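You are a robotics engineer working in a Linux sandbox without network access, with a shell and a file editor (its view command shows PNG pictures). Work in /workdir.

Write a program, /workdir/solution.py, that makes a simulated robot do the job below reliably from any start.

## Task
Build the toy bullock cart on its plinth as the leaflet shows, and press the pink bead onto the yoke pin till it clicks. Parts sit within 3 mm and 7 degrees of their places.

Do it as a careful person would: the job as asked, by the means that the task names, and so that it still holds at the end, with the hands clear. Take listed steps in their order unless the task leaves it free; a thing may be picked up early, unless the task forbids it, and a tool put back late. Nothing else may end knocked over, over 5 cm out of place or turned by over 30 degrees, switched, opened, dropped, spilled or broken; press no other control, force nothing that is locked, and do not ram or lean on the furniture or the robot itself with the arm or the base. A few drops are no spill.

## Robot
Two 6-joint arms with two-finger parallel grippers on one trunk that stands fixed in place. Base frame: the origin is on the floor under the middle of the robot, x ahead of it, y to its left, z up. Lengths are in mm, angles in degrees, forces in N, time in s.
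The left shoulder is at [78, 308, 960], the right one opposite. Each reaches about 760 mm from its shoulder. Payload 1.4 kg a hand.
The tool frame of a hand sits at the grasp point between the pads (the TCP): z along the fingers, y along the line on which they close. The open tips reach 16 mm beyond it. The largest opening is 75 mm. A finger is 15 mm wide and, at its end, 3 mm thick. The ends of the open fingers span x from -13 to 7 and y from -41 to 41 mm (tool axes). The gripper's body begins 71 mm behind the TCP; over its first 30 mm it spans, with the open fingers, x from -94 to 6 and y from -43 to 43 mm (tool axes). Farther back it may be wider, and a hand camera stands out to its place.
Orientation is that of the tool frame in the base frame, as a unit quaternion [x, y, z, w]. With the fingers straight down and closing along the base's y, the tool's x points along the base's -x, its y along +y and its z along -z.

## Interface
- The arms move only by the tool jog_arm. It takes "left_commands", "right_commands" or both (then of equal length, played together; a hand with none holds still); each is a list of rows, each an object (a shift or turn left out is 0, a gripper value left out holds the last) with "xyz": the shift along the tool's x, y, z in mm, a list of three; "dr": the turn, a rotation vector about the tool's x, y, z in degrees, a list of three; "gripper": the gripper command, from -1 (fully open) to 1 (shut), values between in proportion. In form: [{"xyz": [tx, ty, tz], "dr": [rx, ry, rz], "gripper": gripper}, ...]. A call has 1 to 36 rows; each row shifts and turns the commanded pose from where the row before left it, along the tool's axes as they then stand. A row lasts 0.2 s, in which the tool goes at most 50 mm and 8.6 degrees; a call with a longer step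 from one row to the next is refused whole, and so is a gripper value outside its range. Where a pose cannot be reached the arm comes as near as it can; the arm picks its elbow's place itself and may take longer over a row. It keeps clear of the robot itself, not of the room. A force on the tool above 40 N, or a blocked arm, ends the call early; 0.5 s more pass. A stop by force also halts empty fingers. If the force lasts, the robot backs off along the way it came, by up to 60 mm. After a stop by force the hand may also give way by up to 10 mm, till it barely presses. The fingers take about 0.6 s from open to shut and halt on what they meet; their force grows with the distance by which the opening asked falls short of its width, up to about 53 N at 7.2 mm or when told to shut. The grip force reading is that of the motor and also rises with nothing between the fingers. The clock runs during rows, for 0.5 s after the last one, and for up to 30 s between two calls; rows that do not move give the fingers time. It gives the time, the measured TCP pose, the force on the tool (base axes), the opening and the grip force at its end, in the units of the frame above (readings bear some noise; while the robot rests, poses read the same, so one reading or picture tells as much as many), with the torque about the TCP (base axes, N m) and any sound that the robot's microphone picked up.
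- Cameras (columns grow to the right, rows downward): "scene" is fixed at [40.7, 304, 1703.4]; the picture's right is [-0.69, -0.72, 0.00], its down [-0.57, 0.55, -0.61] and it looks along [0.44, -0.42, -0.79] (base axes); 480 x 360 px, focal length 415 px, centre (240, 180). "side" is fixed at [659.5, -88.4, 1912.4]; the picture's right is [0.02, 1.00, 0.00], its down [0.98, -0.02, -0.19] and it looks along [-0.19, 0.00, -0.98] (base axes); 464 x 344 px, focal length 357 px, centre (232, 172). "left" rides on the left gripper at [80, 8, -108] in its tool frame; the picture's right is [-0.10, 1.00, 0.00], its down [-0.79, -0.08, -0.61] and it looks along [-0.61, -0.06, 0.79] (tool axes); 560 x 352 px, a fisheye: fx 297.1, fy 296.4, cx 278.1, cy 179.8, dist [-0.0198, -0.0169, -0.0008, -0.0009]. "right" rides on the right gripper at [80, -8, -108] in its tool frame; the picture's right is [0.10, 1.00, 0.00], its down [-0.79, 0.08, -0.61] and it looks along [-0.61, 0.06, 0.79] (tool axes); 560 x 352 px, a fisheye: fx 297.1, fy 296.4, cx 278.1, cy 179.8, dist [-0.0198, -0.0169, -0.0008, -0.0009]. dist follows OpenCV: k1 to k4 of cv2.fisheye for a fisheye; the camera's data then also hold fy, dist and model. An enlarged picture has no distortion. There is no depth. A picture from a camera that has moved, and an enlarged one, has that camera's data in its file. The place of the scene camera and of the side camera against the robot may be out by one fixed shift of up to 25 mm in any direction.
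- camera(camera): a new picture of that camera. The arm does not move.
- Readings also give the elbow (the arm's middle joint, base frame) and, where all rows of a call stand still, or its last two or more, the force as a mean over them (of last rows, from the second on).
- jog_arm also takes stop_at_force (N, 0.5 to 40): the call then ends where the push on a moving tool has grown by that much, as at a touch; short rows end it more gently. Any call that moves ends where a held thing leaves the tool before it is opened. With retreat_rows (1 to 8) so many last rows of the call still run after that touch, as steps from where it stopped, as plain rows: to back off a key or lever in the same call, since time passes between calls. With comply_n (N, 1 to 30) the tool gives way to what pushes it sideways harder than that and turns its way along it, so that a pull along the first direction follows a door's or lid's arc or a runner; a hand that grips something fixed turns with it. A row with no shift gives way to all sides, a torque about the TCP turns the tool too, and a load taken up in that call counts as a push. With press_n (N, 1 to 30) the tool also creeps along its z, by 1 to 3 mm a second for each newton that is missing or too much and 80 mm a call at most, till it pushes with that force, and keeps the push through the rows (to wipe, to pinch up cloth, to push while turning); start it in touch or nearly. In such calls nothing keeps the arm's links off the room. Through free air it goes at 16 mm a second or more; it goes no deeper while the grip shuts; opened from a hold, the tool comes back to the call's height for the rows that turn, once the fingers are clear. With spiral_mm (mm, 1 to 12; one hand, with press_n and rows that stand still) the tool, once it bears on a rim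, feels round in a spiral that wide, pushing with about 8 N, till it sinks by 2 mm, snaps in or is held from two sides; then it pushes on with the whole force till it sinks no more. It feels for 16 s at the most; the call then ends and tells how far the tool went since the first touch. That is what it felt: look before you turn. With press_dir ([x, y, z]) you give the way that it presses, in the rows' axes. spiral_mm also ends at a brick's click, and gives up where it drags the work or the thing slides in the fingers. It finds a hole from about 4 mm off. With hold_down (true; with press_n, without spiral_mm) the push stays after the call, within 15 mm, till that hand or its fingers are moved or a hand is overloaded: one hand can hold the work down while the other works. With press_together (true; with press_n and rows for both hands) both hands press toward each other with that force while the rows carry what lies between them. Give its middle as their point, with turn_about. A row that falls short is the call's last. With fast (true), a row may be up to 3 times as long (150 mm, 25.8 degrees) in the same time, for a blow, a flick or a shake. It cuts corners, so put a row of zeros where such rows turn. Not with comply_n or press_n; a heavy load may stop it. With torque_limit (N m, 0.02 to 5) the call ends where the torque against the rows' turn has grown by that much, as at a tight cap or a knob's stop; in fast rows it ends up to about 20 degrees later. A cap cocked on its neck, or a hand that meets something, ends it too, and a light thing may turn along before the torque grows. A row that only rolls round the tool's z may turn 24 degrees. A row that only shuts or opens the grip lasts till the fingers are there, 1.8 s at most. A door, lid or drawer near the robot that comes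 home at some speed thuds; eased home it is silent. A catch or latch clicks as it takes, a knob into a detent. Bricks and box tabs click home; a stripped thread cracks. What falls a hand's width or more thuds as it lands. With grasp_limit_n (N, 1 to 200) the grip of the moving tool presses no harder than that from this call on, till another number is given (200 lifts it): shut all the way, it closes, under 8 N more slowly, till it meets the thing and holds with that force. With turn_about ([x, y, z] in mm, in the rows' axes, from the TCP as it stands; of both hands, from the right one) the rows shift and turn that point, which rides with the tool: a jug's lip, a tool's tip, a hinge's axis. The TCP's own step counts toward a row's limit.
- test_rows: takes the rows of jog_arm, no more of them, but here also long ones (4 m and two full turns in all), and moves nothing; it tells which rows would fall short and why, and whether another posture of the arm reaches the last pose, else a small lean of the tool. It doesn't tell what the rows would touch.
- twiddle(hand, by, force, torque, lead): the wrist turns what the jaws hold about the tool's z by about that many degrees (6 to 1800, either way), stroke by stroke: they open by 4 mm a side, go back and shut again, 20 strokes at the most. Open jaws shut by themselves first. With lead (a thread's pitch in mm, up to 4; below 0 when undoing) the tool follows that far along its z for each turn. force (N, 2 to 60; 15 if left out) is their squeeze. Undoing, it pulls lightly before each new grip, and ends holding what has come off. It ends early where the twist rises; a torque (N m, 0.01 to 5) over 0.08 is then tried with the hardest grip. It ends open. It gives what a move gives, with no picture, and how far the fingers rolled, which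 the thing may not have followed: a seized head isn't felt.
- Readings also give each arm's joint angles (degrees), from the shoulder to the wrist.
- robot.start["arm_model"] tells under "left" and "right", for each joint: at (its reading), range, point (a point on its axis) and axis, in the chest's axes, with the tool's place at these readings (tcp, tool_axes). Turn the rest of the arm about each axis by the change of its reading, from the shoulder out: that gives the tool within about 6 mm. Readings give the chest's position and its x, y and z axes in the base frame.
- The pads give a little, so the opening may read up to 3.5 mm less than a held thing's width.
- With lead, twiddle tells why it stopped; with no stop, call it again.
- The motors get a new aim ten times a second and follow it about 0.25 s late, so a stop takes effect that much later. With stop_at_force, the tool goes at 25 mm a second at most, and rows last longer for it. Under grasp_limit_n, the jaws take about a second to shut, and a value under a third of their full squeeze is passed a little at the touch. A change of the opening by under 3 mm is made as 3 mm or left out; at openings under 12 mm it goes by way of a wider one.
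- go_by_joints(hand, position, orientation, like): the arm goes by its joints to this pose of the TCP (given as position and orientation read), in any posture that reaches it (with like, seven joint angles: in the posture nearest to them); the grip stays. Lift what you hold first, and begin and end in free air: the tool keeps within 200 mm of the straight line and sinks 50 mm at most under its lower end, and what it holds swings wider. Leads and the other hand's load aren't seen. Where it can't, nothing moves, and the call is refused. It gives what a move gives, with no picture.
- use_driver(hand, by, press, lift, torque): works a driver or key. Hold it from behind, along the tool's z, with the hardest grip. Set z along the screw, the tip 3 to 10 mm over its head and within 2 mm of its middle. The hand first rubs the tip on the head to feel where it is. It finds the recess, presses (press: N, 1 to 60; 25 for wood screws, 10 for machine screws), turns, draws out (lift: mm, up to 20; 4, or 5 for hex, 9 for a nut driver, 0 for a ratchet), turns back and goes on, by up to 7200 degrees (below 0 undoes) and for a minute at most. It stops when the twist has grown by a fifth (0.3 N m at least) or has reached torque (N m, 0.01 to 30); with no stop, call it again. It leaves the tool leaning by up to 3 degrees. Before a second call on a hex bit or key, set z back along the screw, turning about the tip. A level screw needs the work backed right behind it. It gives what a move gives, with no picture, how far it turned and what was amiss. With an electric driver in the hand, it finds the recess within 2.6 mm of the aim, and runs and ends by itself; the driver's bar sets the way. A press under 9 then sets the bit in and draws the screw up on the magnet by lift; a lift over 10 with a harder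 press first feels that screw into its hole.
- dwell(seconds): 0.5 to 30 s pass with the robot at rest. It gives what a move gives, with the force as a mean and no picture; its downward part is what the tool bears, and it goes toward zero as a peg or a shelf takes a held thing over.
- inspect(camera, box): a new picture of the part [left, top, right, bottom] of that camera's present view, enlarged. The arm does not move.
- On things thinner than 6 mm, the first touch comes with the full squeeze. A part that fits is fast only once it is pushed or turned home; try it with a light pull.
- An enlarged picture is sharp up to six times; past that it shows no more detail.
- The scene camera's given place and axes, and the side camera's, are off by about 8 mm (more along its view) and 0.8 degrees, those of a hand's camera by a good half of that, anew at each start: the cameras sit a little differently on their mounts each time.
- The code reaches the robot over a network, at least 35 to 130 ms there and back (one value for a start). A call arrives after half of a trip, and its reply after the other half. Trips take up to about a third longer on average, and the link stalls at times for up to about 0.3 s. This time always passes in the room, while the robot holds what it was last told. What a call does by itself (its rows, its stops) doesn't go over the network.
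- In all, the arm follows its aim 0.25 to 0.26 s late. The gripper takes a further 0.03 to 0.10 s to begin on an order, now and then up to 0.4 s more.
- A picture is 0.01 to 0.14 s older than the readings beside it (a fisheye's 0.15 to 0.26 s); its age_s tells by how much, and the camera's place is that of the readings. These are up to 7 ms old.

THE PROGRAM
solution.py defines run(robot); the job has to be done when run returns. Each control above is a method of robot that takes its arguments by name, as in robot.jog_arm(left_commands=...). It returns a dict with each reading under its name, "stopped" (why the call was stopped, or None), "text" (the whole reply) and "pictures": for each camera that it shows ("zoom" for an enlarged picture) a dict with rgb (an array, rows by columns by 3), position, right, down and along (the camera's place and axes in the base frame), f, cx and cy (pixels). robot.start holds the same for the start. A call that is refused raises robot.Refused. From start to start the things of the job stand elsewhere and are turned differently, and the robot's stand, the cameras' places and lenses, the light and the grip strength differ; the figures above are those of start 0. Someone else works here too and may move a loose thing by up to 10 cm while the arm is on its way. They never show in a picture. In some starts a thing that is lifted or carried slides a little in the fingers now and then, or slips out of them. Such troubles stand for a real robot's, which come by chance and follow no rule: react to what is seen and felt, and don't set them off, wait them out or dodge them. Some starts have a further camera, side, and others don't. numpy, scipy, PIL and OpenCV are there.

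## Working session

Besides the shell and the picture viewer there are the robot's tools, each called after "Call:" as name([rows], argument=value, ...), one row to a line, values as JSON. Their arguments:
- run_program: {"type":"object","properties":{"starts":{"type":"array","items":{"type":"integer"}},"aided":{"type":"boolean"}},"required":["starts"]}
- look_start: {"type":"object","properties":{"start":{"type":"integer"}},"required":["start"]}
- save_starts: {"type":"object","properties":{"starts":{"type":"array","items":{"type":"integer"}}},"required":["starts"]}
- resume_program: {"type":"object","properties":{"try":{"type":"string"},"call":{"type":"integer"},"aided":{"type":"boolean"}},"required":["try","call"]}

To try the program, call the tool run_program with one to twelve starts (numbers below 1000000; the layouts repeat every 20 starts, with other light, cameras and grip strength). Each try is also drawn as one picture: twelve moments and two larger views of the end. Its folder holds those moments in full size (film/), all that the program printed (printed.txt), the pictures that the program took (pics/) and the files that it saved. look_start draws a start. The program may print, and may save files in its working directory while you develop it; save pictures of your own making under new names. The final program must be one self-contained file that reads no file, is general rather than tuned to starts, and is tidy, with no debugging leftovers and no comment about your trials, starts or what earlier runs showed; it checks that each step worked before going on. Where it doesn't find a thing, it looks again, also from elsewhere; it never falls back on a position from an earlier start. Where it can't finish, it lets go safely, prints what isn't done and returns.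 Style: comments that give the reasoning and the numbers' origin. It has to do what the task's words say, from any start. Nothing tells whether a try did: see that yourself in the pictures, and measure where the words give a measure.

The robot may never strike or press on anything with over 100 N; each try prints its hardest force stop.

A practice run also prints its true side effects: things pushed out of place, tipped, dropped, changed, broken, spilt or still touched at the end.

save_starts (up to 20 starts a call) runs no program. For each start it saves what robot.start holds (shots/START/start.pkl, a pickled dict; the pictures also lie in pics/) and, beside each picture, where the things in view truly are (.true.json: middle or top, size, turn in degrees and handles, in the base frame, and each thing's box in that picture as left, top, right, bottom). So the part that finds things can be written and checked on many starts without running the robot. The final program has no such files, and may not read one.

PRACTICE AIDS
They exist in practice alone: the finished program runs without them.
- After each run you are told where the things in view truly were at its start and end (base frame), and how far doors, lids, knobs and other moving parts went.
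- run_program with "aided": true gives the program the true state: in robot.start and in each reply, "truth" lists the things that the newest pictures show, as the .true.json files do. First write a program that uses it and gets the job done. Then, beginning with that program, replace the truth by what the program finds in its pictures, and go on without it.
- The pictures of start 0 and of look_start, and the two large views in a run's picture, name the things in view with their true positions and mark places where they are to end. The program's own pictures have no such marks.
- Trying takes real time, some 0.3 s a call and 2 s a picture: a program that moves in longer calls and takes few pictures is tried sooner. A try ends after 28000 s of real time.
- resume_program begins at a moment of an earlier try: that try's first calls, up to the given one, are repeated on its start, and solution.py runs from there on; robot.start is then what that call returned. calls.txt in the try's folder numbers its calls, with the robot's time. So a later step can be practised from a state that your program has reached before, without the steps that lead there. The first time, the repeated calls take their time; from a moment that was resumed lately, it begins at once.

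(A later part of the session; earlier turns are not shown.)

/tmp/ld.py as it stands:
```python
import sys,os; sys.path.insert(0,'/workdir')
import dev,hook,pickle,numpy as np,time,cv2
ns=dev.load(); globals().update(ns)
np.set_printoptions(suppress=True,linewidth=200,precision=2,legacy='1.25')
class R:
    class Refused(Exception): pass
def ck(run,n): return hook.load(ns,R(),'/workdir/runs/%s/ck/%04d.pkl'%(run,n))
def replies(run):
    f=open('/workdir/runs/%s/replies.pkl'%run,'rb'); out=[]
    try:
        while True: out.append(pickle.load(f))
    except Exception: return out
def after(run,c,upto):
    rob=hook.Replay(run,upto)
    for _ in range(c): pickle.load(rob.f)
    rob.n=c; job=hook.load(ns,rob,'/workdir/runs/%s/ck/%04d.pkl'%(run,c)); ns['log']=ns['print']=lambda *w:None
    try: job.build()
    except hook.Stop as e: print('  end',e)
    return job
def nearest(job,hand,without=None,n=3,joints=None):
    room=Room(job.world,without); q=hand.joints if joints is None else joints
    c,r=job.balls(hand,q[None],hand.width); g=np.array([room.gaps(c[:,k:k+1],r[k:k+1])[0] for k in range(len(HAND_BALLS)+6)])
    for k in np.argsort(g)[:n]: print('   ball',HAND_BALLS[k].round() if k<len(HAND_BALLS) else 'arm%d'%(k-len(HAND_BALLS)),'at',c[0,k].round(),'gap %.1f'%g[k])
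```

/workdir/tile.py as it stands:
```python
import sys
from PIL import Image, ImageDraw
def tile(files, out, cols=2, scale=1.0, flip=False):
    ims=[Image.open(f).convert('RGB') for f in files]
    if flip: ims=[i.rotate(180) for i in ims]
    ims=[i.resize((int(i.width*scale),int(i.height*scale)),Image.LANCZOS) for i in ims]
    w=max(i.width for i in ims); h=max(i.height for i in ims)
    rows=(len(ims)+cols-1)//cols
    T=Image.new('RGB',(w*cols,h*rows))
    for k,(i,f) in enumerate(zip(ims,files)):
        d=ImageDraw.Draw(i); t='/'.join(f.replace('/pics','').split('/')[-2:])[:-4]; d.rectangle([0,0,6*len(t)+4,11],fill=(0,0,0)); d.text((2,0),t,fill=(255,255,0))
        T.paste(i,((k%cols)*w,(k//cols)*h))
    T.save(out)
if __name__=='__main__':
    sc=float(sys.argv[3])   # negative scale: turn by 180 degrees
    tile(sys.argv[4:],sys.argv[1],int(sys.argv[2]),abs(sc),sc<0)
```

```bash
cd /workdir && grep -v "trim\| led " runs/039_start81/log.txt | cut -c1-200 | head -170
```

```text
[270 499/0] resumed /workdir/runs/035_start81/ck/0270.json [array([-27.4,  24.9, 100.2,  26. , -29.9,  52.8]), array([ 13.8,  39.5,  64.9,  62.3,  38.1, -29.1])]
[270 499/0] [array([-27.4,  24.9, 100.2,  26.3, -29.9,  52.8]), array([ 13.8,  39.5,  64.9,  62.2,  38.1, -29.1])]
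[270 499/0] CHECKPOINT 270 5
[270 499/1]    tightness [0.3]
[270 499/1] pick linchpin left cost 2.6 direct w 11.8 at [454. 196. 779.] z [-0.04  0.01 -1.  ] grasp [ 1. -0. 20.] q [-16.  49.  80.  50.   2.  -7.]
[270 499/1]    opening 11.999999999999996 [ 0.07 -0.25 -0.33 -0.4 ]
[272 503/4]     look left j0 linch 0.82
[274 506/6]     look left j0 linch 0.81
[283 518/13]     look left j0 linch 0.79
[283 518/13]   grasp error [ 0.1 -1.1  0.9] [0.7 0.7 0.8]
[284 520/14]   width 11.2
[287 524/18] TROUBLE the linchpin slipped out of the left hand
[291 531/26]     look right j0 bed 0.75 wheel 0.74 wheel 0.76 plint 0.68 bullo 0.78 bullo 0.78
[291 531/26] CHECKPOINT 291 5
[293 534/29]     look left j0 
[293 534/30]     find linchpin True (array([435., 193., 760.]), array([-0.  , -0.04,  1.  ])) ['354 0.82 76', '331 0.73 53']
[293 534/31]    tightness [0.6]
[293 534/31] pick linchpin left cost 5.6 direct w 11.8 at [435. 196. 778.] z [ 0.04 -0.26 -0.96] grasp [ 0.  4. 22.] q [ -3.  36. 112.  29. -15. -97.]
[293 534/31]    opening 11.999999999999996 [0.27 0.19 0.11 0.04]
[295 540/35]     look left j0 linch 0.85
[297 543/38]     look left j0 linch 0.76
[300 547/40]   grasp error [-2.1  0.5  2.1] [-0.3 -1.   1.2]
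[301 548/41]   width 10.2
[306 556/48]     look left j0 tray 0.61 linch 0.30 linch 0.81
[306 556/48]    prise [-1. -0. -0.] -1 44.79383211018599 2
[308 562/52]     look left j0 tray 0.87 linch 0.76
[310 564/54]     look left j0 tray 0.86 linch 0.80
[312 566/56]     look left j0 tray 0.85 linch 0.77
[316 571/60]     look left j0 tray 0.84 linch 0.77
[318 575/64]     look left j0 tray 0.85 linch 0.74
[320 576/66]     look left j0 tray 0.87 linch 0.79
[322 578/68]     look left j0 tray 0.87 linch 0.78
[324 580/70]     look left j0 tray 0.87 linch 0.78
[326 581/72]     look left j0 tray 0.86 linch 0.78
[327 584/74] TROUBLE the linchpin stuck in the tray
[329 586/79]     look right j0 bed 0.76 wheel 0.77 wheel 0.76 plint 0.65 bullo 0.77 bullo 0.77
[329 586/79] CHECKPOINT 329 5
[331 590/82]     look left j0 plint 0.17
[331 590/83]     find linchpin True (array([437., 199., 760.]), array([-0.08, -0.04,  1.  ])) ['444 0.83 104']
[331 590/84]    tightness [0.3]
[331 590/84] pick linchpin left cost 7.7 direct w 11.8 at [436. 199. 779.] z [-0.01 -0.02 -1.  ] grasp [ 1.  1. 22.] q [-12.  41.  95.  42.  -0. -44.]
[331 590/84]    opening 11.999999999999996 [ 0.06 -0.26 -0.34 -0.41]
[333 596/88]     look left j0 linch 0.79
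[335 598/91]     look left j0 linch 0.71
[336 600/92]   grasp error [-0.9 -0.6  0.2] [ 0.1 -0.7 -0.5]
[337 602/93]   width 10.8
[340 607/97] TROUBLE the linchpin slipped out of the left hand
[344 613/104]     look right j0 bed 0.76 wheel 0.77 wheel 0.75 plint 0.66 bullo 0.78 bullo 0.78
[344 613/104] CHECKPOINT 344 5
[344 613/105]    tightness [0.0]
[344 613/105] pick linchpin left cost 4.3 direct w 11.8 at [546. 119. 772.] z [-0.03 -0.09 -0.99] grasp [ 0.  1. 20.] q [-15.  63.  58.  58.  -6. -99.]
[344 613/105]    opening 11.999999999999996 [ 0.07 -0.48 -0.68 -0.76]
[346 617/108]     look left j0 linch 0.81
[348 620/111]     look left j0 linch 0.75
[348 620/111]   grasp error [ 0.6 -0.7 -0. ] [ 0.1 -0.3  0.6]
[349 622/112]   width 10.2
[350 623/113] fit linchpin at [356.   7. 804.] z [ 0.1   0.04 -0.99] q [-57.  34.  96.  48.   9. 105.]
[350 623/113]    rooms [ 7.5 11.5 18.8 20. ] [0.3 0.3 0.3 0.3]
[353 637/126]     look left j0 bed 0.80 linch 0.86
[353 637/126]    miss [[-7.44, -5.81, 47.6]] was [[0.1, -4.6, 53.3]] [-1.7  2.1  1.5] sd [0.43 0.73 1.52]
[354 643/131]    views 27 [(7.7, [0.21, 0.8, -0.56]), (7.7, [0.24, 0.89, -0.39]), (7.8, [0.0, 0.71, -0.71])] took [ 0.21  0.8  -0.56]
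[355 643/132]     look right j0 bed 0.78 linch 0.78
[355 643/132]    miss [[-7.65, -6.38, 45.99]] was [[-7.6, -5.9, 46.9]] [-2.1  2.7  1.2] sd [0.53 0.3  0.38]
[359 648/138]     look left j0 bed 0.72 linch 0.80
[359 648/138]    miss [[2.76, 2.81, 22.2]] was [[4.1, 2.3, 23.7]] [ 0.8 -0.8  0.5] sd [0.28 0.22 0.49]
[360 648/139]     look right j0 bed 0.76 linch 0.69
[360 648/139]    miss [[3.12, 3.05, 21.58]] was [[2.8, 2.8, 22.2]] [ 1.2 -1.   0.4] sd [0.34 0.21 0.29]
[363 652/143]     look left j0 bed 0.69 linch 0.83
[363 652/143]    miss [[0.82, -0.38, 14.38]] was [[1.1, 0.2, 14.4]] [ 0.5 -0.8  2. ] sd [0.23 0.17 0.39]
[364 652/144]     look right j0 bed 0.77 linch 0.87
[364 652/144]    miss [[0.89, -0.37, 14.2]] was [[0.8, -0.4, 14.4]] [ 0.3 -0.6  2. ] sd [0.32 0.19 0.27]
[367 657/148]    stabbed [[1.32, -0.15, -1.2]] lag [ 0.1  1.1  0.9 -0.6 -0.   0.1]
[368 657/150]     look left j0 bed 0.76 linch 0.86
[368 657/150]    miss [[0.46, -0.5, 1.55]] was [[1.2, -0.3, -0.6]] [-2.5  0.2  1.9] sd [0.62 0.61 0.86]
[369 657/152]     look right j0 bed 0.74 linch 0.66
[369 657/152]    miss [[0.51, 0.5, 0.37]] was [[0.5, -0.5, 1.6]] [-1.   0.3  1.7] sd [0.53 0.38 0.37]
[372 662/155]     look left j0 bed 0.77 linch 0.85
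[372 662/155]    miss [[-0.33, 0.19, 0.85]] was [[-0.0, -0.0, 0.2]] [1.2 2.3 1.7] sd [3.3  6.41 1.57]
[373 662/157]     look right j0 bed 0.75 linch 0.77
[373 662/157]    miss [[-0.61, -0.05, -0.59]] was [[-0.3, 0.2, 0.9]] [1.1 3.3 1.7] sd [3.18 6.44 0.92]
[373 662/157] CHECKPOINT 373 6
[375 667/161]     look left j0 
[375 667/162]     find linchpin True (array([438., 203., 760.]), array([ 0.01, -0.01,  1.  ])) ['353 0.84 85']
[375 667/164]    tightness [1.1]
[375 667/164] pick linchpin left cost 9.0 direct w 11.8 at [438. 209. 777.] z [ 0.04 -0.49 -0.87] grasp [ 0.  7. 21.] q [  2.  39. 113.  26. -28. -91.]
[375 667/164]    opening 11.999999999999996 [0.81 0.73 0.65 0.58]
[377 677/170]     look left j0 linch 0.84
[379 680/172]     look left j0 linch 0.83
[380 681/173]   grasp error [ 1.3 -1.  -0.3] [-0.5  0.4 -0.6]
[381 683/174]   width 10.8
[386 689/181]     look left j0 tray 0.76 linch 0.82
[386 689/181]    prise [-0. -1. -0.] -1 53.197976233759206 2
[388 694/185]     look left j0 tray 0.86 linch 0.67
[390 695/187]     look left j0 tray 0.79 linch 0.68
[392 697/189]     look left j0 tray 0.84 linch 0.70
[396 702/193]     look left j0 tray 0.79 linch 0.70
[398 709/199]     look left j0 tray 0.72 linch 0.74
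[400 713/204]     look left j0 tray 0.79 linch 0.72
[402 715/206]     look left j0 tray 0.80 linch 0.72
[404 717/208]     look left j0 tray 0.80 linch 0.68
[406 718/210]     look left j0 tray 0.85 linch 0.74
[407 721/212] TROUBLE the linchpin stuck in the tray
[410 731/222]     look left j0 bed 0.69 wheel 0.74 wheel 0.75 plint 0.67 bullo 0.81 bullo 0.78 linch 0.66
[410 731/222]    unsure linchpin 0.66 [[-0.2, 1.5, 5.2]] 3
[412 736/228]     look left j0 plint 0.82 linch 0.83
[412 736/228] CHECKPOINT 412 6
[414 741/233]     look left j0 
[414 741/233]     find linchpin True (array([434., 186., 760.]), array([ 0.01, -0.02,  1.  ])) ['371 0.80 77', '325 0.81 66']
[414 741/236]    tightness [1.4]
[414 741/236] pick linchpin left cost 9.6 direct w 11.8 at [429. 194. 775.] z [ 0.35 -0.55 -0.76] grasp [-5.  8. 19.] q [ -9.  27. 131.  -7. -30.  45.]
[414 741/236]    opening 11.999999999999996 [1.18 1.1  1.02 0.94]
[416 748/242]     look left j0 linch 0.73
[418 752/245]     look left j0 linch 0.74
[421 755/247]     look left j0 linch 0.72
[427 763/254]     look left j0 linch 0.73
[428 764/255]   grasp error [-0.2  0.1 -0.1] [0.1 0.6 1.2]
[429 766/256]   width 10.8
[431 770/259] TROUBLE the linchpin slipped out of the left hand
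[435 778/267]     look left j0 bed 0.77 wheel 0.68 wheel 0.79 plint 0.83 bullo 0.78 bullo 0.71 linch 0.83
[435 778/267] CHECKPOINT 435 6
[437 783/271]     look left j0 
[437 783/272]     find linchpin True (array([429., 184., 760.]), array([ 0.04, -0.04,  1.  ])) ['427 0.83 93', '418 0.68 43']
[437 783/275]    tightness [1.8]
[437 783/275] pick linchpin left cost 10.8 direct w 11.8 at [429. 192. 776.] z [ 0.02 -0.64 -0.77] grasp [-5.  8. 19.] q [  2.  42. 113.  22. -39. -92.]
[437 783/275]    opening 11.999999999999996 [1.6  1.57 1.55 1.53]
[439 793/281]     look left j0 linch 0.84
[441 796/284]     look left j0 linch 0.85
[447 804/288]   grasp error [-1.5  0.6  1.7] [-0.   0.1 -0.9]
[448 806/290]   width 10.5
[450 808/292] TROUBLE the linchpin slipped out of the left hand
[454 816/301]     look left j0 bed 0.78 wheel 0.75 wheel 0.78 plint 0.79 bullo 0.78 bullo 0.79 linch 0.84
[454 816/301] CHECKPOINT 454 6
[456 820/305]     look left j0 plint 0.37
[456 820/306]     find linchpin True (array([428., 186., 760.]), array([-0.03,  0.04,  1.  ])) ['474 0.79 103', '442 0.66 49']
[456 820/308]    tightness [1.5]
[456 820/308] pick linchpin right cost 12.6 direct w 11.8 at [422. 180. 776.] z [ 0.44  0.5  -0.75] grasp [-0. -9. 19.] q [54. 58. 72.  7. -3. -2.]
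[456 820/308]    opening 11.999999999999996 [1.32 1.31 1.31 1.31]
[459 837/318]     look right j3 linch 0.78
[461 840/321]     look right j0 linch 0.65
[461 840/321] TROUBLE the linchpin is not between the fingers
[465 849/329]     look right j0 bed 0.73 wheel 0.75 wheel 0.75 plint 0.67 bullo 0.78 bullo 0.76 linch 0.73
[465 849/329] CHECKPOINT 465 6
[467 856/335]     look left j0 bead 0.02
[467 856/335]     find linchpin True (array([434., 170., 760.]), array([-0.01, -0.  ,  1.  ])) ['397 0.81 87', '389 0.68 42']
[467 856/338]    tightness [1.0]
[467 856/338] pick linchpin left cost 11.2 direct w 11.8 at [433. 169. 777.] z [ 0.1   0.05 -0.99] grasp [-1. -1. 20.] q [-20.  41.  98.  35.   6. -42.]
[467 856/338]    opening 11.999999999999996 [0.77 0.66 0.58 0.5 ]
[470 867/344]     look left j0 linch 0.72
[472 870/346]     look left j0 linch 0.63
[475 872/349]     look left j0 linch 0.64
[475 872/349]   grasp error [ 0.5  0.8 -0.2] [-1.2 -2.2  0.5]
[476 874/350]   width 10.5
[481 881/357]     look left j0 tray 0.78 linch 0.63
[481 881/357]    prise [-0. -1. -0.] -1 50.17074757269282 2
[483 883/359]     look left j0 tray 0.71 plint 0.37 linch 0.72
[485 886/362]     look left j0 tray 0.67 linch 0.81
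[487 888/364]     look left j0 tray 0.71 linch 0.68
[492 896/370]     look left j0 tray 0.78 linch 0.72
[494 898/373]     look left j0 tray 0.77
[496 900/375]     look left j0 tray 0.79
[498 902/378]     look left j0 tray 0.77
[500 903/380]     look left j0 tray 0.77
[502 905/382]     look left j0 tray 0.85
[503 907/384] TROUBLE the linchpin stuck in the tray
[507 914/393]     look left j0 bed 0.70 wheel 0.75 wheel 0.78 plint 0.78 bullo 0.81 bullo 0.79 linch 0.64
[507 914/393]    unsure linchpin 0.64 [[0.0, 1.9, 5.0]] 4
[509 920/400]     look left j0 plint 0.86 linch 0.84
[509 920/400] CHECKPOINT 509 6
[511 926/407]     look left j0 
[511 926/407]     find linchpin True (array([419., 172., 760.]), array([-0.1 , -0.03,  0.99])) ['324 0.71 49', '367 0.60 25']
```

```bash
cd /workdir && cat x9.py | head -120; cat q.py; cat raw.py
```

```text
def experiment(job):
    import json
    plan = json.load(open('/workdir/plan8.json'))
    world, hand = job.world, job.hands[0]
    pin = [p for p in world.named('linchpin') if p.middle()[2] > 758][0]
    tray = world.left_tray
    choose = job.choose_grasp

    def truth(tag):
        before = hand.joints
        picture = job.look(hand.camera, np.vstack([around(hand.pose()[:3, 3], 70)]), pin, tray)
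        last = hand.robot.last
        things = last.get('truth') or []
        things = things.get('things', things) if isinstance(things, dict) else things
        log('@', tag, [(t['centre'], t['tilt'], t['yaw'], t.get('foot_top_z')) for t in things if 'linch' in t['name'] and t['centre'][1] > 150],
            'lag', ((hand.aim - hand.joints) / DEG).round(1), 'w', hand.width, 'z', hand.pose()[:3, 2].round(2), 'tcp', hand.pose()[:3, 3].round(1),
            'tray up', tray.pose()[:3, 2].round(3), tray.pose()[:3, 3].round(1))

    for phi, middle, height, closes in plan['squeezes']:
        try:
            def tool(gap=0):
                t = tray.pose()
                spot = (inverse(t) @ pin.pose())[:3, 3]
                y, z = np.array([np.cos(phi * DEG), 0, np.sin(phi * DEG)]), np.array([np.sin(phi * DEG), 0, -np.cos(phi * DEG)])
                tools = np.array([t @ frame(np.c_[np.cross(s * y, z), s * y, z], np.array([middle, spot[1], height]) - (16 + gap) * z) for s in (1, -1)])
                return tools[np.argmin(hand.strain(hand.joints_for(tools)) + 0.1 * abs(hand.joints_for(tools)[:, 5]))]
            log('q', (hand.joints_for(tool()) / DEG).round())
            job.travel(hand, hand.joints_for(tool(45)), 66)
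            pin.jolt(1); tray.jolt(1)
            truth('above')
            hand.slide(tool(18), pace=0.3)
            truth('near')
            hand.slide(tool(2), pace=GENTLY, free=False)
            for _ in range(2):
                truth('down')
                hand.trim(np.zeros((1, 3)), tool()[None, :3, 3], tolerance=1.2)
            for opening in closes:
                hand.grip(opening)
                pin.loosen(8, 2); tray.jolt(1)
                truth('closed to %d, force %.0f' % (opening, hand.robot.last.get('left_finger_force', 0)))
            hand.grip(66)
            hand.withdraw(-45 * hand.pose()[:3, 2])
            truth('released')
        except Trouble as trouble:
            log('TROUBLE', trouble)
            truth('trouble')
            job.free_hands(False)


def run(robot):
    import sys; sys.path.insert(0,'/workdir'); import hook
    hook.main(globals(),robot)
exec(open('/tmp/ld.py').read())
import sys
run,a,b,h=sys.argv[1],int(sys.argv[2]),int(sys.argv[3]),sys.argv[4]
rs=replies(run); side=1 if h=='left' else -1
for i in range(a,b+1):
    n,k,rep=rs[i]
    if n=='inspect': continue
    x=np.array(rep[h+'_joint angles']); q=np.array([-side*x[0],x[1],x[3],x[4],side*(x[5]-90),-side*x[6]])
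    print(i,n,len(k.get(h+'_commands',[])),'q',q.round(1),'p',np.round(rep[h+'_position'],1),'F',np.round(rep[h+'_ft_force']),'w',rep[h+'_grip_width'],rep.get('heard') or '')
"""raw.py RUN scale cols crop(l,t,r,b as fractions or -) calls... -> v/t.png of the raw zoom pictures"""
import sys,pickle,numpy as np,cv2
run,scale,cols,crop=sys.argv[1],float(sys.argv[2]),int(sys.argv[3]),sys.argv[4]; want=list(map(int,sys.argv[5:]))
f=open('/workdir/runs/%s/replies.pkl'%run,'rb'); ims=[]
for i in range(max(want)+1):
    n,k,r=pickle.load(f)
    if i in want:
        im=list(r['pictures'].values())[0]['rgb']
        if k.get('camera') in('left','right'): im=im[::-1,::-1]
        if crop!='-':
            l,t,rr,b=map(float,crop.split(',')); H,W=im.shape[:2]; im=im[int(t*H):int(b*H),int(l*W):int(rr*W)]
        im=cv2.resize(np.ascontiguousarray(im),None,fx=scale,fy=scale,interpolation=cv2.INTER_CUBIC); im=np.uint8(255*(im/255)**0.8)
        cv2.putText(im,str(i),(4,16),0,0.6,(255,255,0),2); ims.append(im)
H=max(i.shape[0] for i in ims); W=max(i.shape[1] for i in ims); out=np.zeros((H*(-(-len(ims)//cols)),W*cols,3),np.uint8)
for j,im in enumerate(ims): out[j//cols*H:,j%cols*W:][:im.shape[0],:im.shape[1]]=im
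cv2.imwrite('/workdir/v/t.png',out[...,::-1])
```

```bash
cd /workdir && python raw.py 039_start81 0.75 4 - 306 310 312 316 318 320 322 324 326 && python q.py 039_start81 301 327 left && grep "@" runs/038_start81/log.txt | cut -c1-260; cat plan8.json
```

```text
{"squeezes":[[18,-115,-1,[46,40,33,26,26]]]}Traceback (most recent call last):
  File "/workdir/raw.py", line 6, in <module>
    n,k,r=pickle.load(f)
          ~~~~~~~~~~~^^^
EOFError: Ran out of input
```

View /workdir/v/t.png

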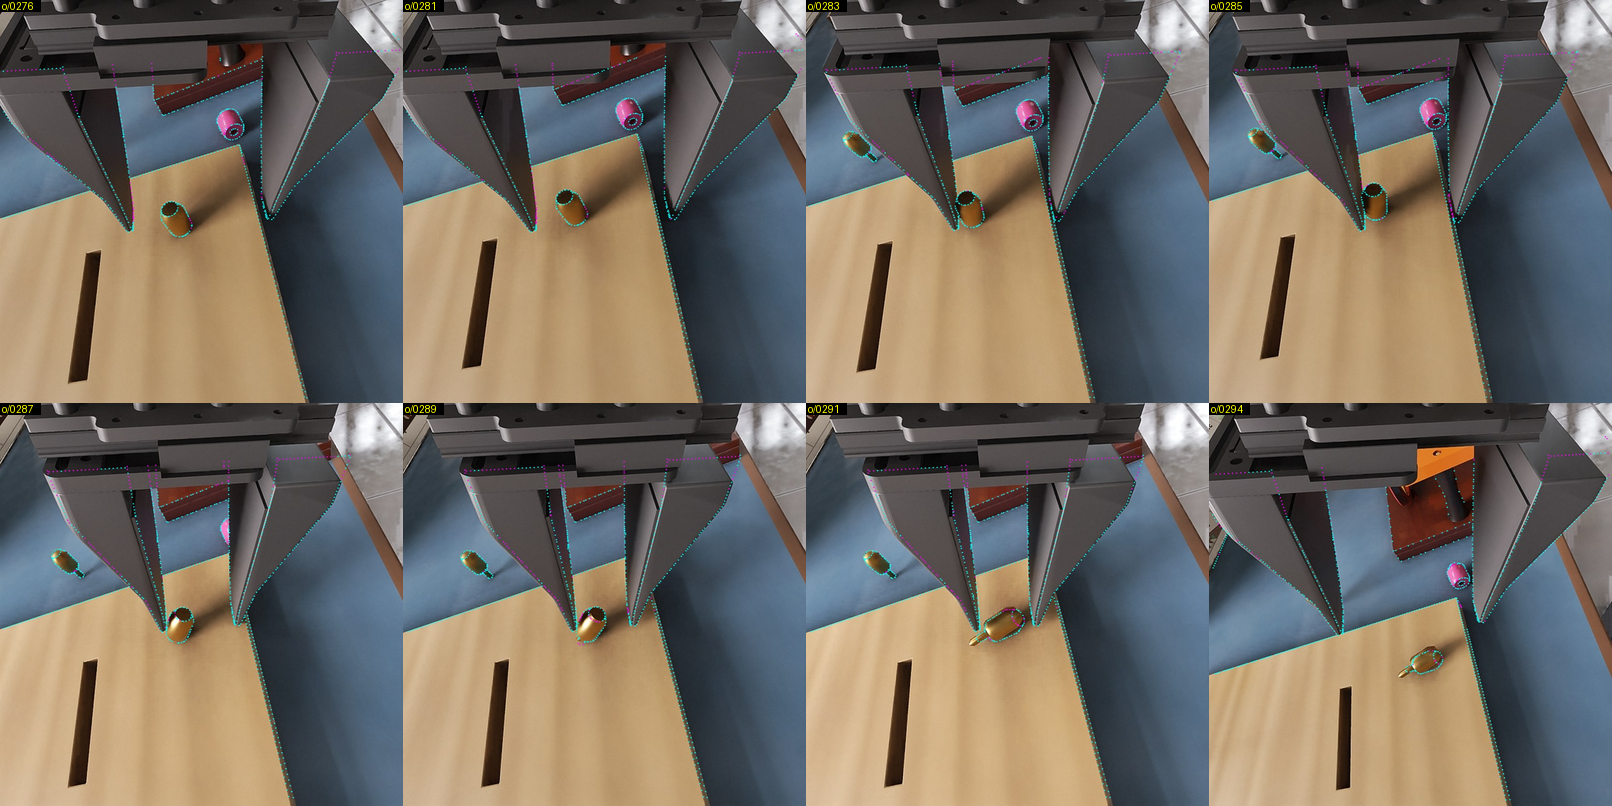

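```bash
cd /workdir && python tile.py v/t.png 4 0.48 $(for n in 306 310 312 316 318 320 322 324 326 396 400 404; do printf "runs/039_start81/o/%04d.jpg " $n; done) && python q.py 039_start81 31 57 left; grep "@" runs/038_start81/log.txt | cut -c1-260
```

```text
31 jog_arm 3 q [ -4.1  33.9 115.   26.4 -15.6 -99.3] p [423.4 187.3 779.2] F [ 2.  1. -0.] w 10.2 
32 jog_arm 7 q [ -4.1  30.  113.4  33.5 -14.1 -98.5] p [418.3 191.1 803.6] F [ 2.  0. -8.] w 10.2 
33 jog_arm 5 q [ -4.   33.6 115.1  28.2 -15.5 -98.3] p [416.2 188.2 779.8] F [-1.  2.  6.] w 10.2 
34 jog_arm 3 q [ -4.   33.5 115.   28.3 -15.6 -97.8] p [416.1 188.5 780.4] F [-1. -0. -0.] w 30.1 
35 jog_arm 8 q [ -2.2  27.3 112.1  38.8 -15.5 -95.7] p [414.  199.6 825.7] F [ 1. -1. -2.] w 30.1 
37 jog_arm 25 q [-30.8  20.2 126.2  19.   10.9  59.1] p [381.2 188.1 808.7] F [ 4. -2. -2.] w 63.2 
39 jog_arm 4 q [-30.8  25.  125.2  13.2  11.4  59.2] p [395.6 181.1 789.9] F [-3.  2.  2.] w 63.2 
41 jog_arm 6 q [-30.6  28.1 124.7  10.6  11.6  59.2] p [400.  180.8 776.1] F [-4.  1.  1.] w 63.2 
43 jog_arm 4 q [-30.7  28.7 124.7  10.6  12.1  59.6] p [398.9 182.4 773.1] F [ 1. -0. -2.] w 63.2 
44 jog_arm 4 q [-30.8  28.8 124.7  10.6  12.4  60.3] p [399.6 182.8 773.6] F [-1. -0. -1.] w 63.2 
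45 jog_arm 3 q [-30.9  28.5 124.7  10.8  13.5  59.2] p [400.  184.8 776.2] F [-0. -1.  4.] w 45.0 
47 jog_arm 3 q [-31.6  27.7 124.4  10.7  13.3  59.7] p [402.6 177.2 781.6] F [-0. -0.  1.] w 40.0 
49 jog_arm 3 q [-31.8  27.4 124.2  10.7  12.9  60.1] p [404.7 174.3 784. ] F [-0.  0.  1.] w 29.4 
51 jog_arm 3 q [-32.   27.4 124.2  10.8  12.9  60.1] p [403.7 172.8 784.3] F [ 1.  0. -1.] w 22.6 
53 jog_arm 3 q [-32.   27.4 124.2  10.8  12.9  60.1] p [403.7 172.7 784.3] F [ 1.  0. -1.] w 22.6 
55 jog_arm 3 q [-32.   27.4 124.2  10.8  12.9  60.1] p [403.7 172.7 784.2] F [-0. -0.  0.] w 62.6 
57 jog_arm 8 q [-33.5  18.4 124.5  20.2  13.3  58.6] p [387.2 173.4 827. ] F [ 2.  1. -2.] w 62.6 
[272 502/4] @ above [([443.0, 192.0, 760.0], 5, -14.0, [744.0, 776.0])] lag [-0.5  1.2  0.4  0.   1.1  0.3] w 66.0 z [ 0.32  0.   -0.95] tcp [421.8 195.2 812.7] tray up [-0.    -0.004  1.   ] [545.9 293.4 755.9]
[274 504/8] @ near [([443.0, 192.0, 760.0], 5, -14.0, [744.0, 776.0])] lag [-0.1  1.3 -0.7 -0.7  1.   0.7] w 66.0 z [ 0.32  0.01 -0.95] tcp [430.  192.5 788.4] tray up [-0.    -0.004  1.   ] [546.  293.3 755.9]
[276 506/12] @ down [([443.0, 192.0, 760.0], 5, -14.0, [744.0, 776.0])] lag [ 0.4  1.4 -0.1 -0.5  0.8  0.6] w 66.0 z [ 0.33  0.01 -0.95] tcp [434.9 192.8 774.1] tray up [-0.    -0.004  1.   ] [546.2 293.1 755.9]
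[281 511/19] @ down [([443.0, 192.0, 760.0], 5, -14.0, [744.0, 776.0])] lag [0.1 0.  0.  0.4 0.  0. ] w 66.0 z [ 0.33  0.03 -0.94] tcp [432.9 196.9 769.5] tray up [-0.    -0.004  1.   ] [546.2 293.1 755.9]
[283 513/23] @ closed to 46, force 5 [([445.0, 192.0, 761.0], 13, -13.0, [744.0, 777.0])] lag [ 0.1  0.1  0.1 -0.4  0.   0. ] w 47.1 z [ 0.32  0.03 -0.95] tcp [431.7 196.2 769.2] tray up [-0.    -0.004  1.   ] [548.6 293.6 755.9]
[285 515/28] @ closed to 40, force 24 [([444.0, 190.0, 761.0], 22, -16.0, [744.0, 778.0])] lag [-0.1  0.   0.1 -0.5 -0.4  0.5] w 43.7 z [ 0.32  0.04 -0.95] tcp [431.1 198.7 769.9] tray up [ 0.    -0.004  1.   ] [549.3 292.2 755.9]
[287 519/35] @ closed to 33, force 0 [([446.0, 190.0, 762.0], 36, -20.0, [745.0, 779.0])] lag [ 0.5  1.2  0.4 -0.3  0.1 -0.2] w 33.5 z [ 0.34  0.02 -0.94] tcp [435.3 191.4 778.6] tray up [ 0.    -0.004  1.   ] [551.1 293.5 755.9]
[289 521/38] @ closed to 26, force 0 [([446.0, 191.0, 762.0], 45, -9.0, [746.0, 778.0])] lag [ 0.1  0.1  0.2  0.5 -0.4 -0.2] w 26.4 z [ 0.35  0.03 -0.94] tcp [438.6 191.2 780.2] tray up [ 0.    -0.004  1.   ] [550.8 293.6 755.9]
[291 522/41] @ closed to 26, force 0 [([443.0, 190.0, 762.0], 90, -66.0, [753.0, 770.0])] lag [0. 0. 0. 0. 0. 0.] w 26.4 z [ 0.35  0.03 -0.94] tcp [438.  191.1 780.6] tray up [ 0.    -0.004  1.   ] [550.2 293.5 755.9]
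[294 526/48] @ released [([443.0, 190.0, 762.0], 90, -66.0, [754.0, 771.0])] lag [-0.7 -0.7  0.8  0.8  1.1 -0.8] w 66.7 z [ 0.38  0.04 -0.92] tcp [428.4 191.8 831.7] tray up [ 0.    -0.004  1.   ] [549.7 293.5 755.9]
```

View /workdir/v/t.png

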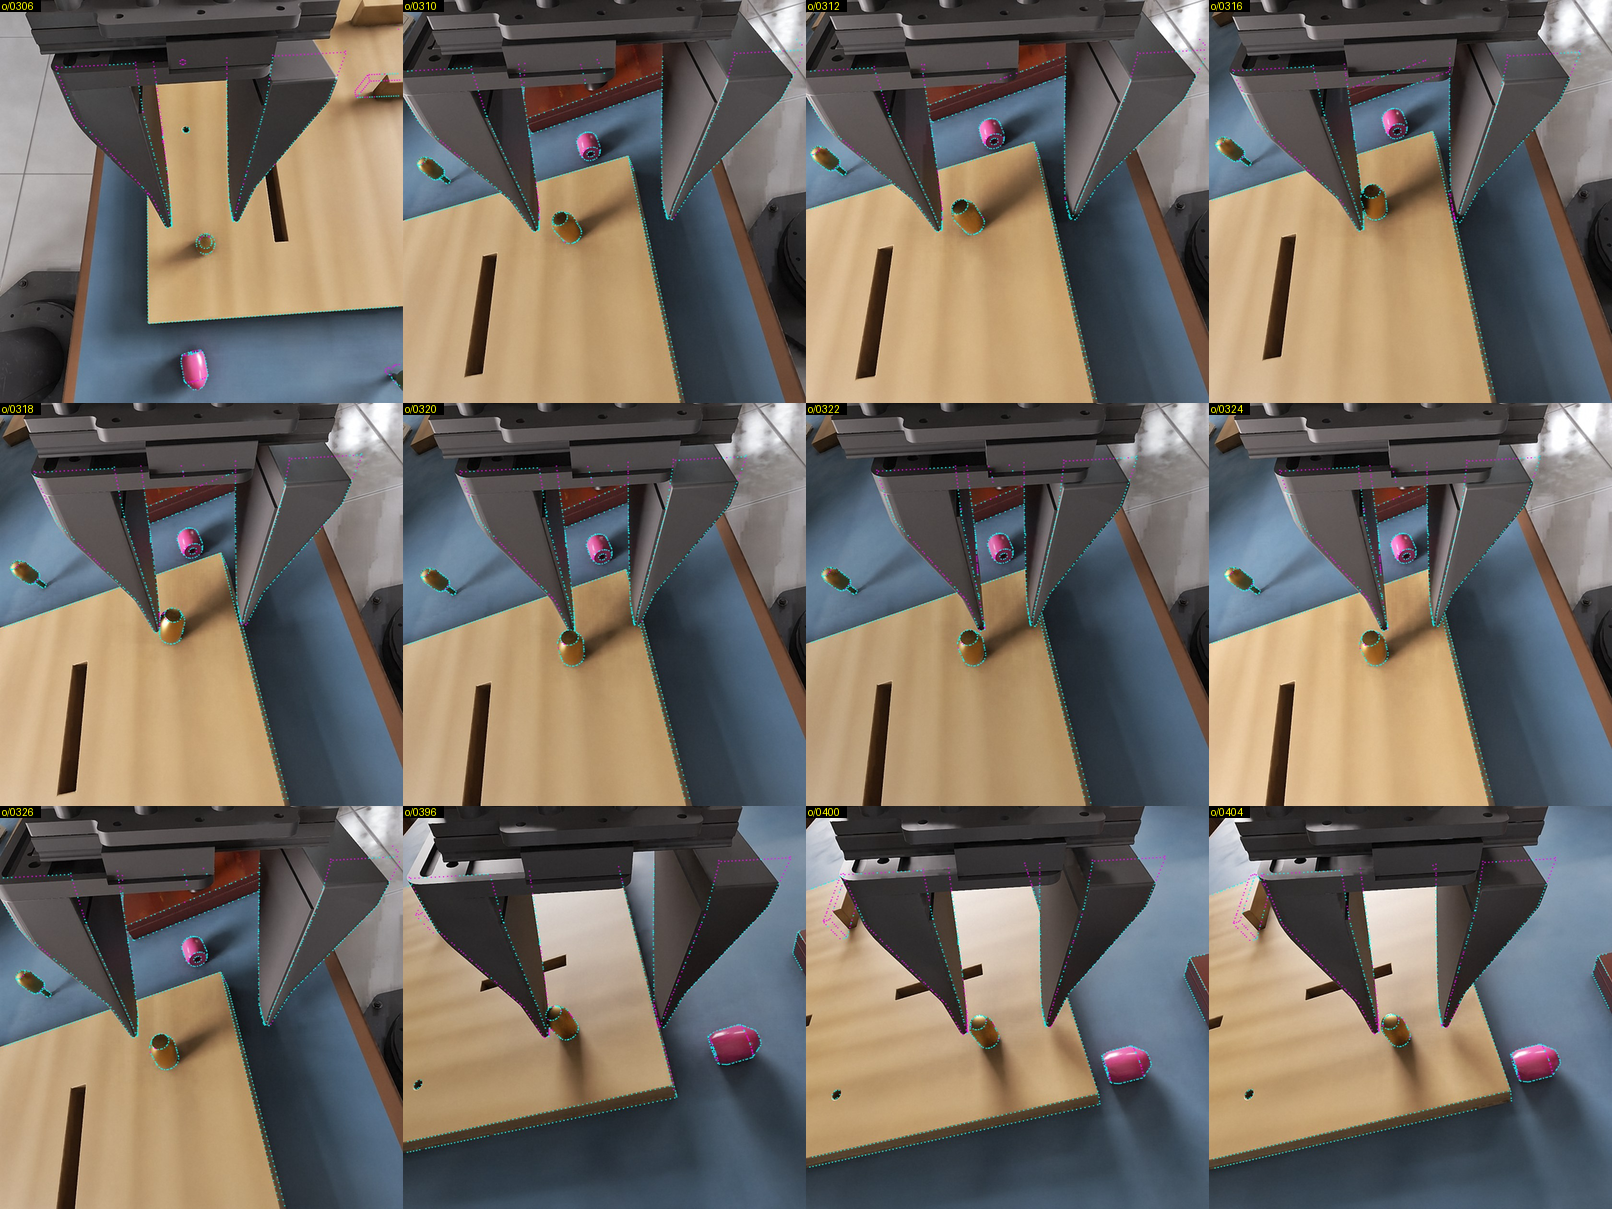

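```bash
cd /workdir && cat src/b_parts.py | sed -n 1,202p
```

```text
# ---------------------------------------------------------------- what things look like
# Sizes in mm, measured in enlarged pictures of the parts.

# Usual colour (RGB), and how much brightness and hue vary with the light (as logarithms).
PAINTS = {
    'unknown': (90, 90, 90, 1.2, 0.6),
    'table': (82, 102, 119, 0.4, 0.1),
    'tray': (157, 119, 79, 0.3, 0.09),
    'maroon': (84, 42, 34, 0.35, 0.15),
    'black': (30, 22, 20, 0.5, 0.17),
    'hole': (50, 26, 13, 0.5, 0.4),
    'peg': (165, 128, 86, 0.35, 0.11),
    'orange': (215, 113, 44, 0.25, 0.2),
    'red': (130, 42, 28, 0.35, 0.28),
    'yellow': (160, 118, 33, 0.35, 0.27),
    'green': (50, 92, 49, 0.35, 0.2),
    'blue': (49, 69, 119, 0.35, 0.2),
    'pink': (176, 68, 107, 0.35, 0.2),
    'white': (186, 175, 159, 0.3, 0.08),
    'paper': (180, 170, 159, 0.3, 0.08),
    'brass': (100, 80, 42, 0.5, 0.22),
    'skin': (145, 85, 50, 0.3, 0.15),
    'grey': (66, 63, 62, 0.6, 0.08),
}
PAINT_NUMBER = {name: number for number, name in enumerate(PAINTS)}

TABLE_TOP = 740
TRAY_HEIGHT = 16
PLINTH_HALF = np.array([138, 64])
SLAB, POST_TOP = ~15.50, ~66.00          # heights of the plinth's top and of its posts
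POCKET_X, POCKET_Y, POCKET_FLOOR = ~62.00, ~38.00, ~9.50
BED_X = ~-71.60                        # where the middle of the bed lies on the plinth
PEG_X = ~51.40                         # the plinth's pegs, from the middle of the bed
DECK, DECK_HALF = ~8.98, np.array([60, 30])       # thickness of the bed, and half its length and width
STAKE_X, STAKE_Y, RIDER_X = ~43.98, ~22.50, ~22.01
AXLE_Z, PIN_Y = ~-7.65, ~59.42            # the axle's height, and the cross holes in it
HUB, BOLSTER = ~9.90, ~30.08             # half the length of a hub, and of the block that it rests against
YOKE_X, POLE_TOP, SEAT_TOP = ~165.10, ~8.35, ~14.24
STAKE_TOP = ~39.83
BACK = ~47.55                          # height of the axis of a bullock's body


def peg(length, radius=2.5):
    """The profile of a peg with a pointed end, up to the shoulder at height 0."""
    return [(0, -length, 'peg'), (~1.38, -length, 'peg'), (radius, ~1.46 - length, 'peg'), (radius, 0, 'peg')]


def plinth_shape():
    (long, wide), half_x, half_y = PLINTH_HALF, ~35.50, ~13.50
    back, front = POCKET_X - half_x, POCKET_X + half_x
    solids = [box('maroon', (-long, back), (-wide, wide), (0, SLAB)), box('maroon', (front, long), (-wide, wide), (0, SLAB)),
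              box('maroon', (back, front), (-wide, wide), (0, POCKET_FLOOR))]
    for ys in ((-wide, -POCKET_Y - half_y), (half_y - POCKET_Y, POCKET_Y - half_y), (POCKET_Y + half_y, wide)):
        solids.append(box('maroon', (back, front), ys, (POCKET_FLOOR, SLAB)))
    for side, zs in itertools.product((1, -1), ((~0.08, ~1.70), (~10.88, ~12.29))):       # lines of the painted band
        solids.append(box('peg', (-135, 135), (side * wide, side * (wide + 0.05)), zs))
    for x in (BED_X - PEG_X, BED_X + PEG_X):
        solids.append(Lathe('black', [(~9.19, SLAB), (~7.63, ~21.39), (~5.84, ~39.26), (~7.64, ~58.57), (~7.95, POST_TOP),
                                      (2.6, POST_TOP), (2.6, ~73.13, 'peg'), (1.5, 74.7, 'peg'), (0, 74.7, 'peg')], shift(x, 0, 0)))
    solids.append(Lathe('black', [(~6.29, SLAB), (~4.41, ~22.24), (~2.87, ~38.53), (~4.60, ~58.88), (~5.61, POST_TOP), (0, POST_TOP)],
                        shift(BED_X + YOKE_X, 0, 0)))
    return Shape(solids, 1.5, 3)


def bed_shape():
    (long, wide), pole, block, seat, stub, pin = DECK_HALF, ~5.12, ~7.51, ~3.01, ~4.87, ~2.46
    solids = [box('orange', (-long, long), (-wide, wide), (0, DECK)),
              box('orange', (long, 234 - long), (-pole, pole), (0, POLE_TOP)),
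              box('maroon', (-block, block), (-BOLSTER, BOLSTER), (~-15.82, 0)),
              box('peg', (YOKE_X - seat, YOKE_X + seat), (-seat, seat), (POLE_TOP, SEAT_TOP)),
              Lathe('peg', [(pin, SEAT_TOP), (pin, ~23.26), (1.6, 25), (0, 25)], shift(YOKE_X, 0, 0))]
    for side in (1, -1):
        solids += [Lathe('peg', [(stub, BOLSTER), (stub, ~68.39), (3, 71), (0, 71)], along(side * Y, (0, 0, AXLE_Z))),
                   mouth((0, side * PIN_Y, AXLE_Z + stub - 0.1), ~2.08)]
        solids += [mouth((x, y, DECK), ~2.91) for x, y in ((side * PEG_X, 0), (side * RIDER_X, 0), (0, side * STAKE_Y),
                                                        (STAKE_X, side * STAKE_Y), (-STAKE_X, side * STAKE_Y))]
    return Shape(solids)


def wheel_shape():
    inner, side, tyre, outer, bore, nose, belly = ~33.83, ~3.97, ~2.99, ~41.34, ~6.40, ~8.27, ~10.69
    shoulder, lip = ~2.41, ~40.26
    solids = [Lathe('red', [(inner, -side), (lip, -side), (outer, -tyre), (outer, tyre, 'black'), (lip, side), (inner, side),
                            (inner, -side)]),
              Lathe('green', [(bore, -HUB), (nose, -HUB), (belly, -shoulder), (belly, shoulder), (nose, HUB), (bore, HUB),
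                              (bore, -HUB)])]
    for angle in np.arange(8) * 45 * DEG:
        way = np.array([np.cos(angle), np.sin(angle), 0])
        solids.append(rod('yellow', 10 * way, inner * way, ~2.17))
    return Shape(solids, 1.5)


def linchpin_shape():
    pin, length, top = ~1.88, ~10.96, ~18.18
    return Shape([Lathe('brass', [(0, -length), (~0.42, -length), (pin, ~-9.94), (pin, 0), (~4.73, 0), (~5.62, ~1.41), (~5.93, ~13.45),
                                  (~3.97, top), (0, top)])], 0.6, 1.5)


def stake_shape(paint):
    return Shape([Lathe(paint, peg(9) + [
        (~5.78, 0), (~5.82, ~3.99), (~4.70, ~7.69, 'black'), (~5.61, ~11.70), (~5.86, ~26.07), (~4.90, ~31.95), (~5.48, ~35.53, 'black'),
        (~5.53, ~35.59), (~6.02, STAKE_TOP), (~2.39, STAKE_TOP), (~2.59, ~48.97, 'peg'), (~0.62, 52, 'peg'), (0, 52, 'peg')])], 0.8, 2)


def churn_shape():
    return Shape([Lathe('blue', peg(9) + [
        (~7.89, 0), (~12.12, ~5.63), (~13.70, ~13.89), (~13.38, ~16.99, 'white'), (~12.13, ~21.99), (~5.98, ~30.43), (~6.81, ~35.01),
        (~9.11, ~39.53), (~9.47, ~45.95), (0, 47)])])


def driver_shape():
    top = ~64.45
    return Shape([Lathe('white', peg(9) + [
        (~10.92, 0), (~11.96, ~5.98), (~10.42, ~20.04), (~10.28, ~23.86, 'pink'), (~10.98, ~34.04), (~4.96, ~40.92), (~7.18, ~43.78, 'skin'),
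        (~7.97, ~53.33, 'skin'), (~8.98, ~53.08, 'pink'), (~12.15, ~57.24, 'pink'), (~9.76, top, 'pink'), (0, top, 'pink')])])


def bead_shape():
    top = ~19.07
    return Shape([Lathe('pink', [(0, 0), (~2.69, 0, 'hole'), (~6.39, 0), (~7.58, ~3.48), (~7.47, ~13.99), (~6.07, ~15.77), (~3.43, top),
                                 (0, top)])], 0.6, 1.5)


def rail_shape():
    return Shape([box('green', (-56, 56), (-6, 6), (0, 8))] + [mouth((x, 0, 8), ~2.75) for x in (-STAKE_X, 0, STAKE_X)])


def yoke_shape():
    long, wide, high, hole = ~57.81, ~5.70, ~6.67, ~3.33
    return Shape([box('blue', (-long, long), (-wide, wide), (0, high)), box('hole', (-hole, hole), (-hole, hole), (high, high + 0.04))])


def bullock_shape():
    long, wide, base = ~34.40, ~13.03, ~6.64
    solids = [box('green', (-long, long), (-wide, wide), (0, base)),
              Lathe('white', [(0, ~-37.72), (~7.62, ~-36.77), (~12.35, ~-31.29), (~13.70, ~-17.76), (~14.11, ~-15.85, 'yellow'),
                              (~14.15, ~2.20, 'red'), (~13.64, ~4.06, 'yellow'), (~13.68, ~17.03), (~12.15, ~24.72), (0, ~37.16)],
                    along(X, (0, 0, BACK))),
              ball('white', (~13.16, 0, ~62.35), ~7.78),
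              rod('white', (~20.85, 0, ~49.59), (~45.58, 0, ~54.70), ~7.92, ~7.30),
              Lathe('white', [(0, ~-1.93), (~3.97, 0), (~8.46, ~7.07), (~5.07, ~23.40), (~4.36, ~27.40, 'black'), (0, 24, 'black')],
                    along((1, 0, ~-0.62), (~44.94, 0, ~60.72))),
              rod('black', (~-39.39, 0, ~49.51), (~-39.58, 0, ~25.95), 1.3)]
    for side in (1, -1):
        horn = [(~48.12, side * ~4.40, ~62.57), (~48.11, side * ~10.83, ~68.79), (~48.07, side * ~11.20, ~77.50), (~49.17, side * ~6.34, 85)]
        solids += [rod('orange', horn[i], horn[i + 1], 2.6 - 0.6 * i, 2 - 0.6 * i) for i in range(3)]
        solids += [Lathe('white', [(~3.75, base), (~3.55, ~10.47, 'black'), (~2.95, ~19.56), (~5.59, 42)], shift(x, side * ~6.98, 0))
                   for x in (~19.90, ~-24.00)]
    return Shape(solids, 1.3)


# The trays: origin in the middle of the top; x runs from the near edge to the far one.
LEFT_HOLES = [(~-110.05, ~65.11), (~-110.04, ~0.04)]
RIGHT_HOLES = [(~-85.12, ~-49.90), (~-85.26, ~-108.16)]
BED_AT = (65, 60, 20)
WHEELS_AT = [(-50, 65.5, 29.2), (-50, -59.5, 29.2)]
STAKES_AT = [(x, y, 0) for x in (-105.5, -55.5) for y in (105, 55, 5)]       # the first and the last are yellow
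RAILS_AT = [(-0.5, 63, 8), (44.5, 63, 8)]
YOKE_AT = (89.5, 63.5, 8)
TRAY_HALF = np.array([140, 135])


def tray_shape(holes, radius, battens):
    return Shape([box('tray', *np.outer(TRAY_HALF, (-1, 1)), (-TRAY_HEIGHT, 0))] + [mouth((x, y, 0), radius) for x, y in holes]
                 + [box('tray', xs, (y - 3, y + 3), (0, height)) for xs, y, height in battens], 2, 4)


def left_tray_shape():
    return tray_shape(LEFT_HOLES, ~2.48, [((~29.78, ~100.30), y, BED_AT[2]) for y in (~26.59, ~97.05)])


def right_tray_shape():
    return tray_shape(RIGHT_HOLES, ~3.26, [((~-18.69, ~108.78), y, YOKE_AT[2]) for y in (~40.96, ~85.80)])


# A finger in tool axes, with its pad at y = 0. Each level is z, then the spans in x and in y.
FINGER = np.array([(-71, -85, 7, 3, 23), (-56.2, -69.3, 8.5, 3.2, 22.5), (-12.8, -31.8, 8, 0.85, 5.9), (14.6, -7.2, 7, 0, 2.4),
                   (16, -3.4, 4.7, 0, 1.8)])


def finger_spans(z):
    return [np.interp(z, FINGER[:, 0], span) for span in FINGER.T[1:]]


def finger_shape(side):
    rings = [[(x, side * y, level[0]) for x in level[1:3] for y in level[3:]] for level in FINGER]
    return Shape([Block('grey', low + high) for low, high in zip(rings, rings[1:])], 1, 3)


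def palm_shape():
    """The gripper's body, with the camera on its stalk and the motor that rolls it."""
    return Shape([box('grey', (-94, 6), (-50, 50), (-90, -71)), rod('grey', (-44, 0, -90), (-44, 0, -200), 29),
                  box('grey', (-20, 76), (-9, 9), (-124, -114))], 8, 8)


def leaflet_shape():
    """A board that leans back on a stand. The origin is the middle of its lower edge."""
    wide, back, high = ~210.00, ~143.00, ~270.00
    return Shape([Block('paper', [(x + thick, y, z) for x, z in ((0, 0), (back, high)) for thick in (0, 3) for y in (-wide, wide)]),
                  box('paper', (3, ~190.00), (-wide, wide), (0, 3))], 4, 8)
```

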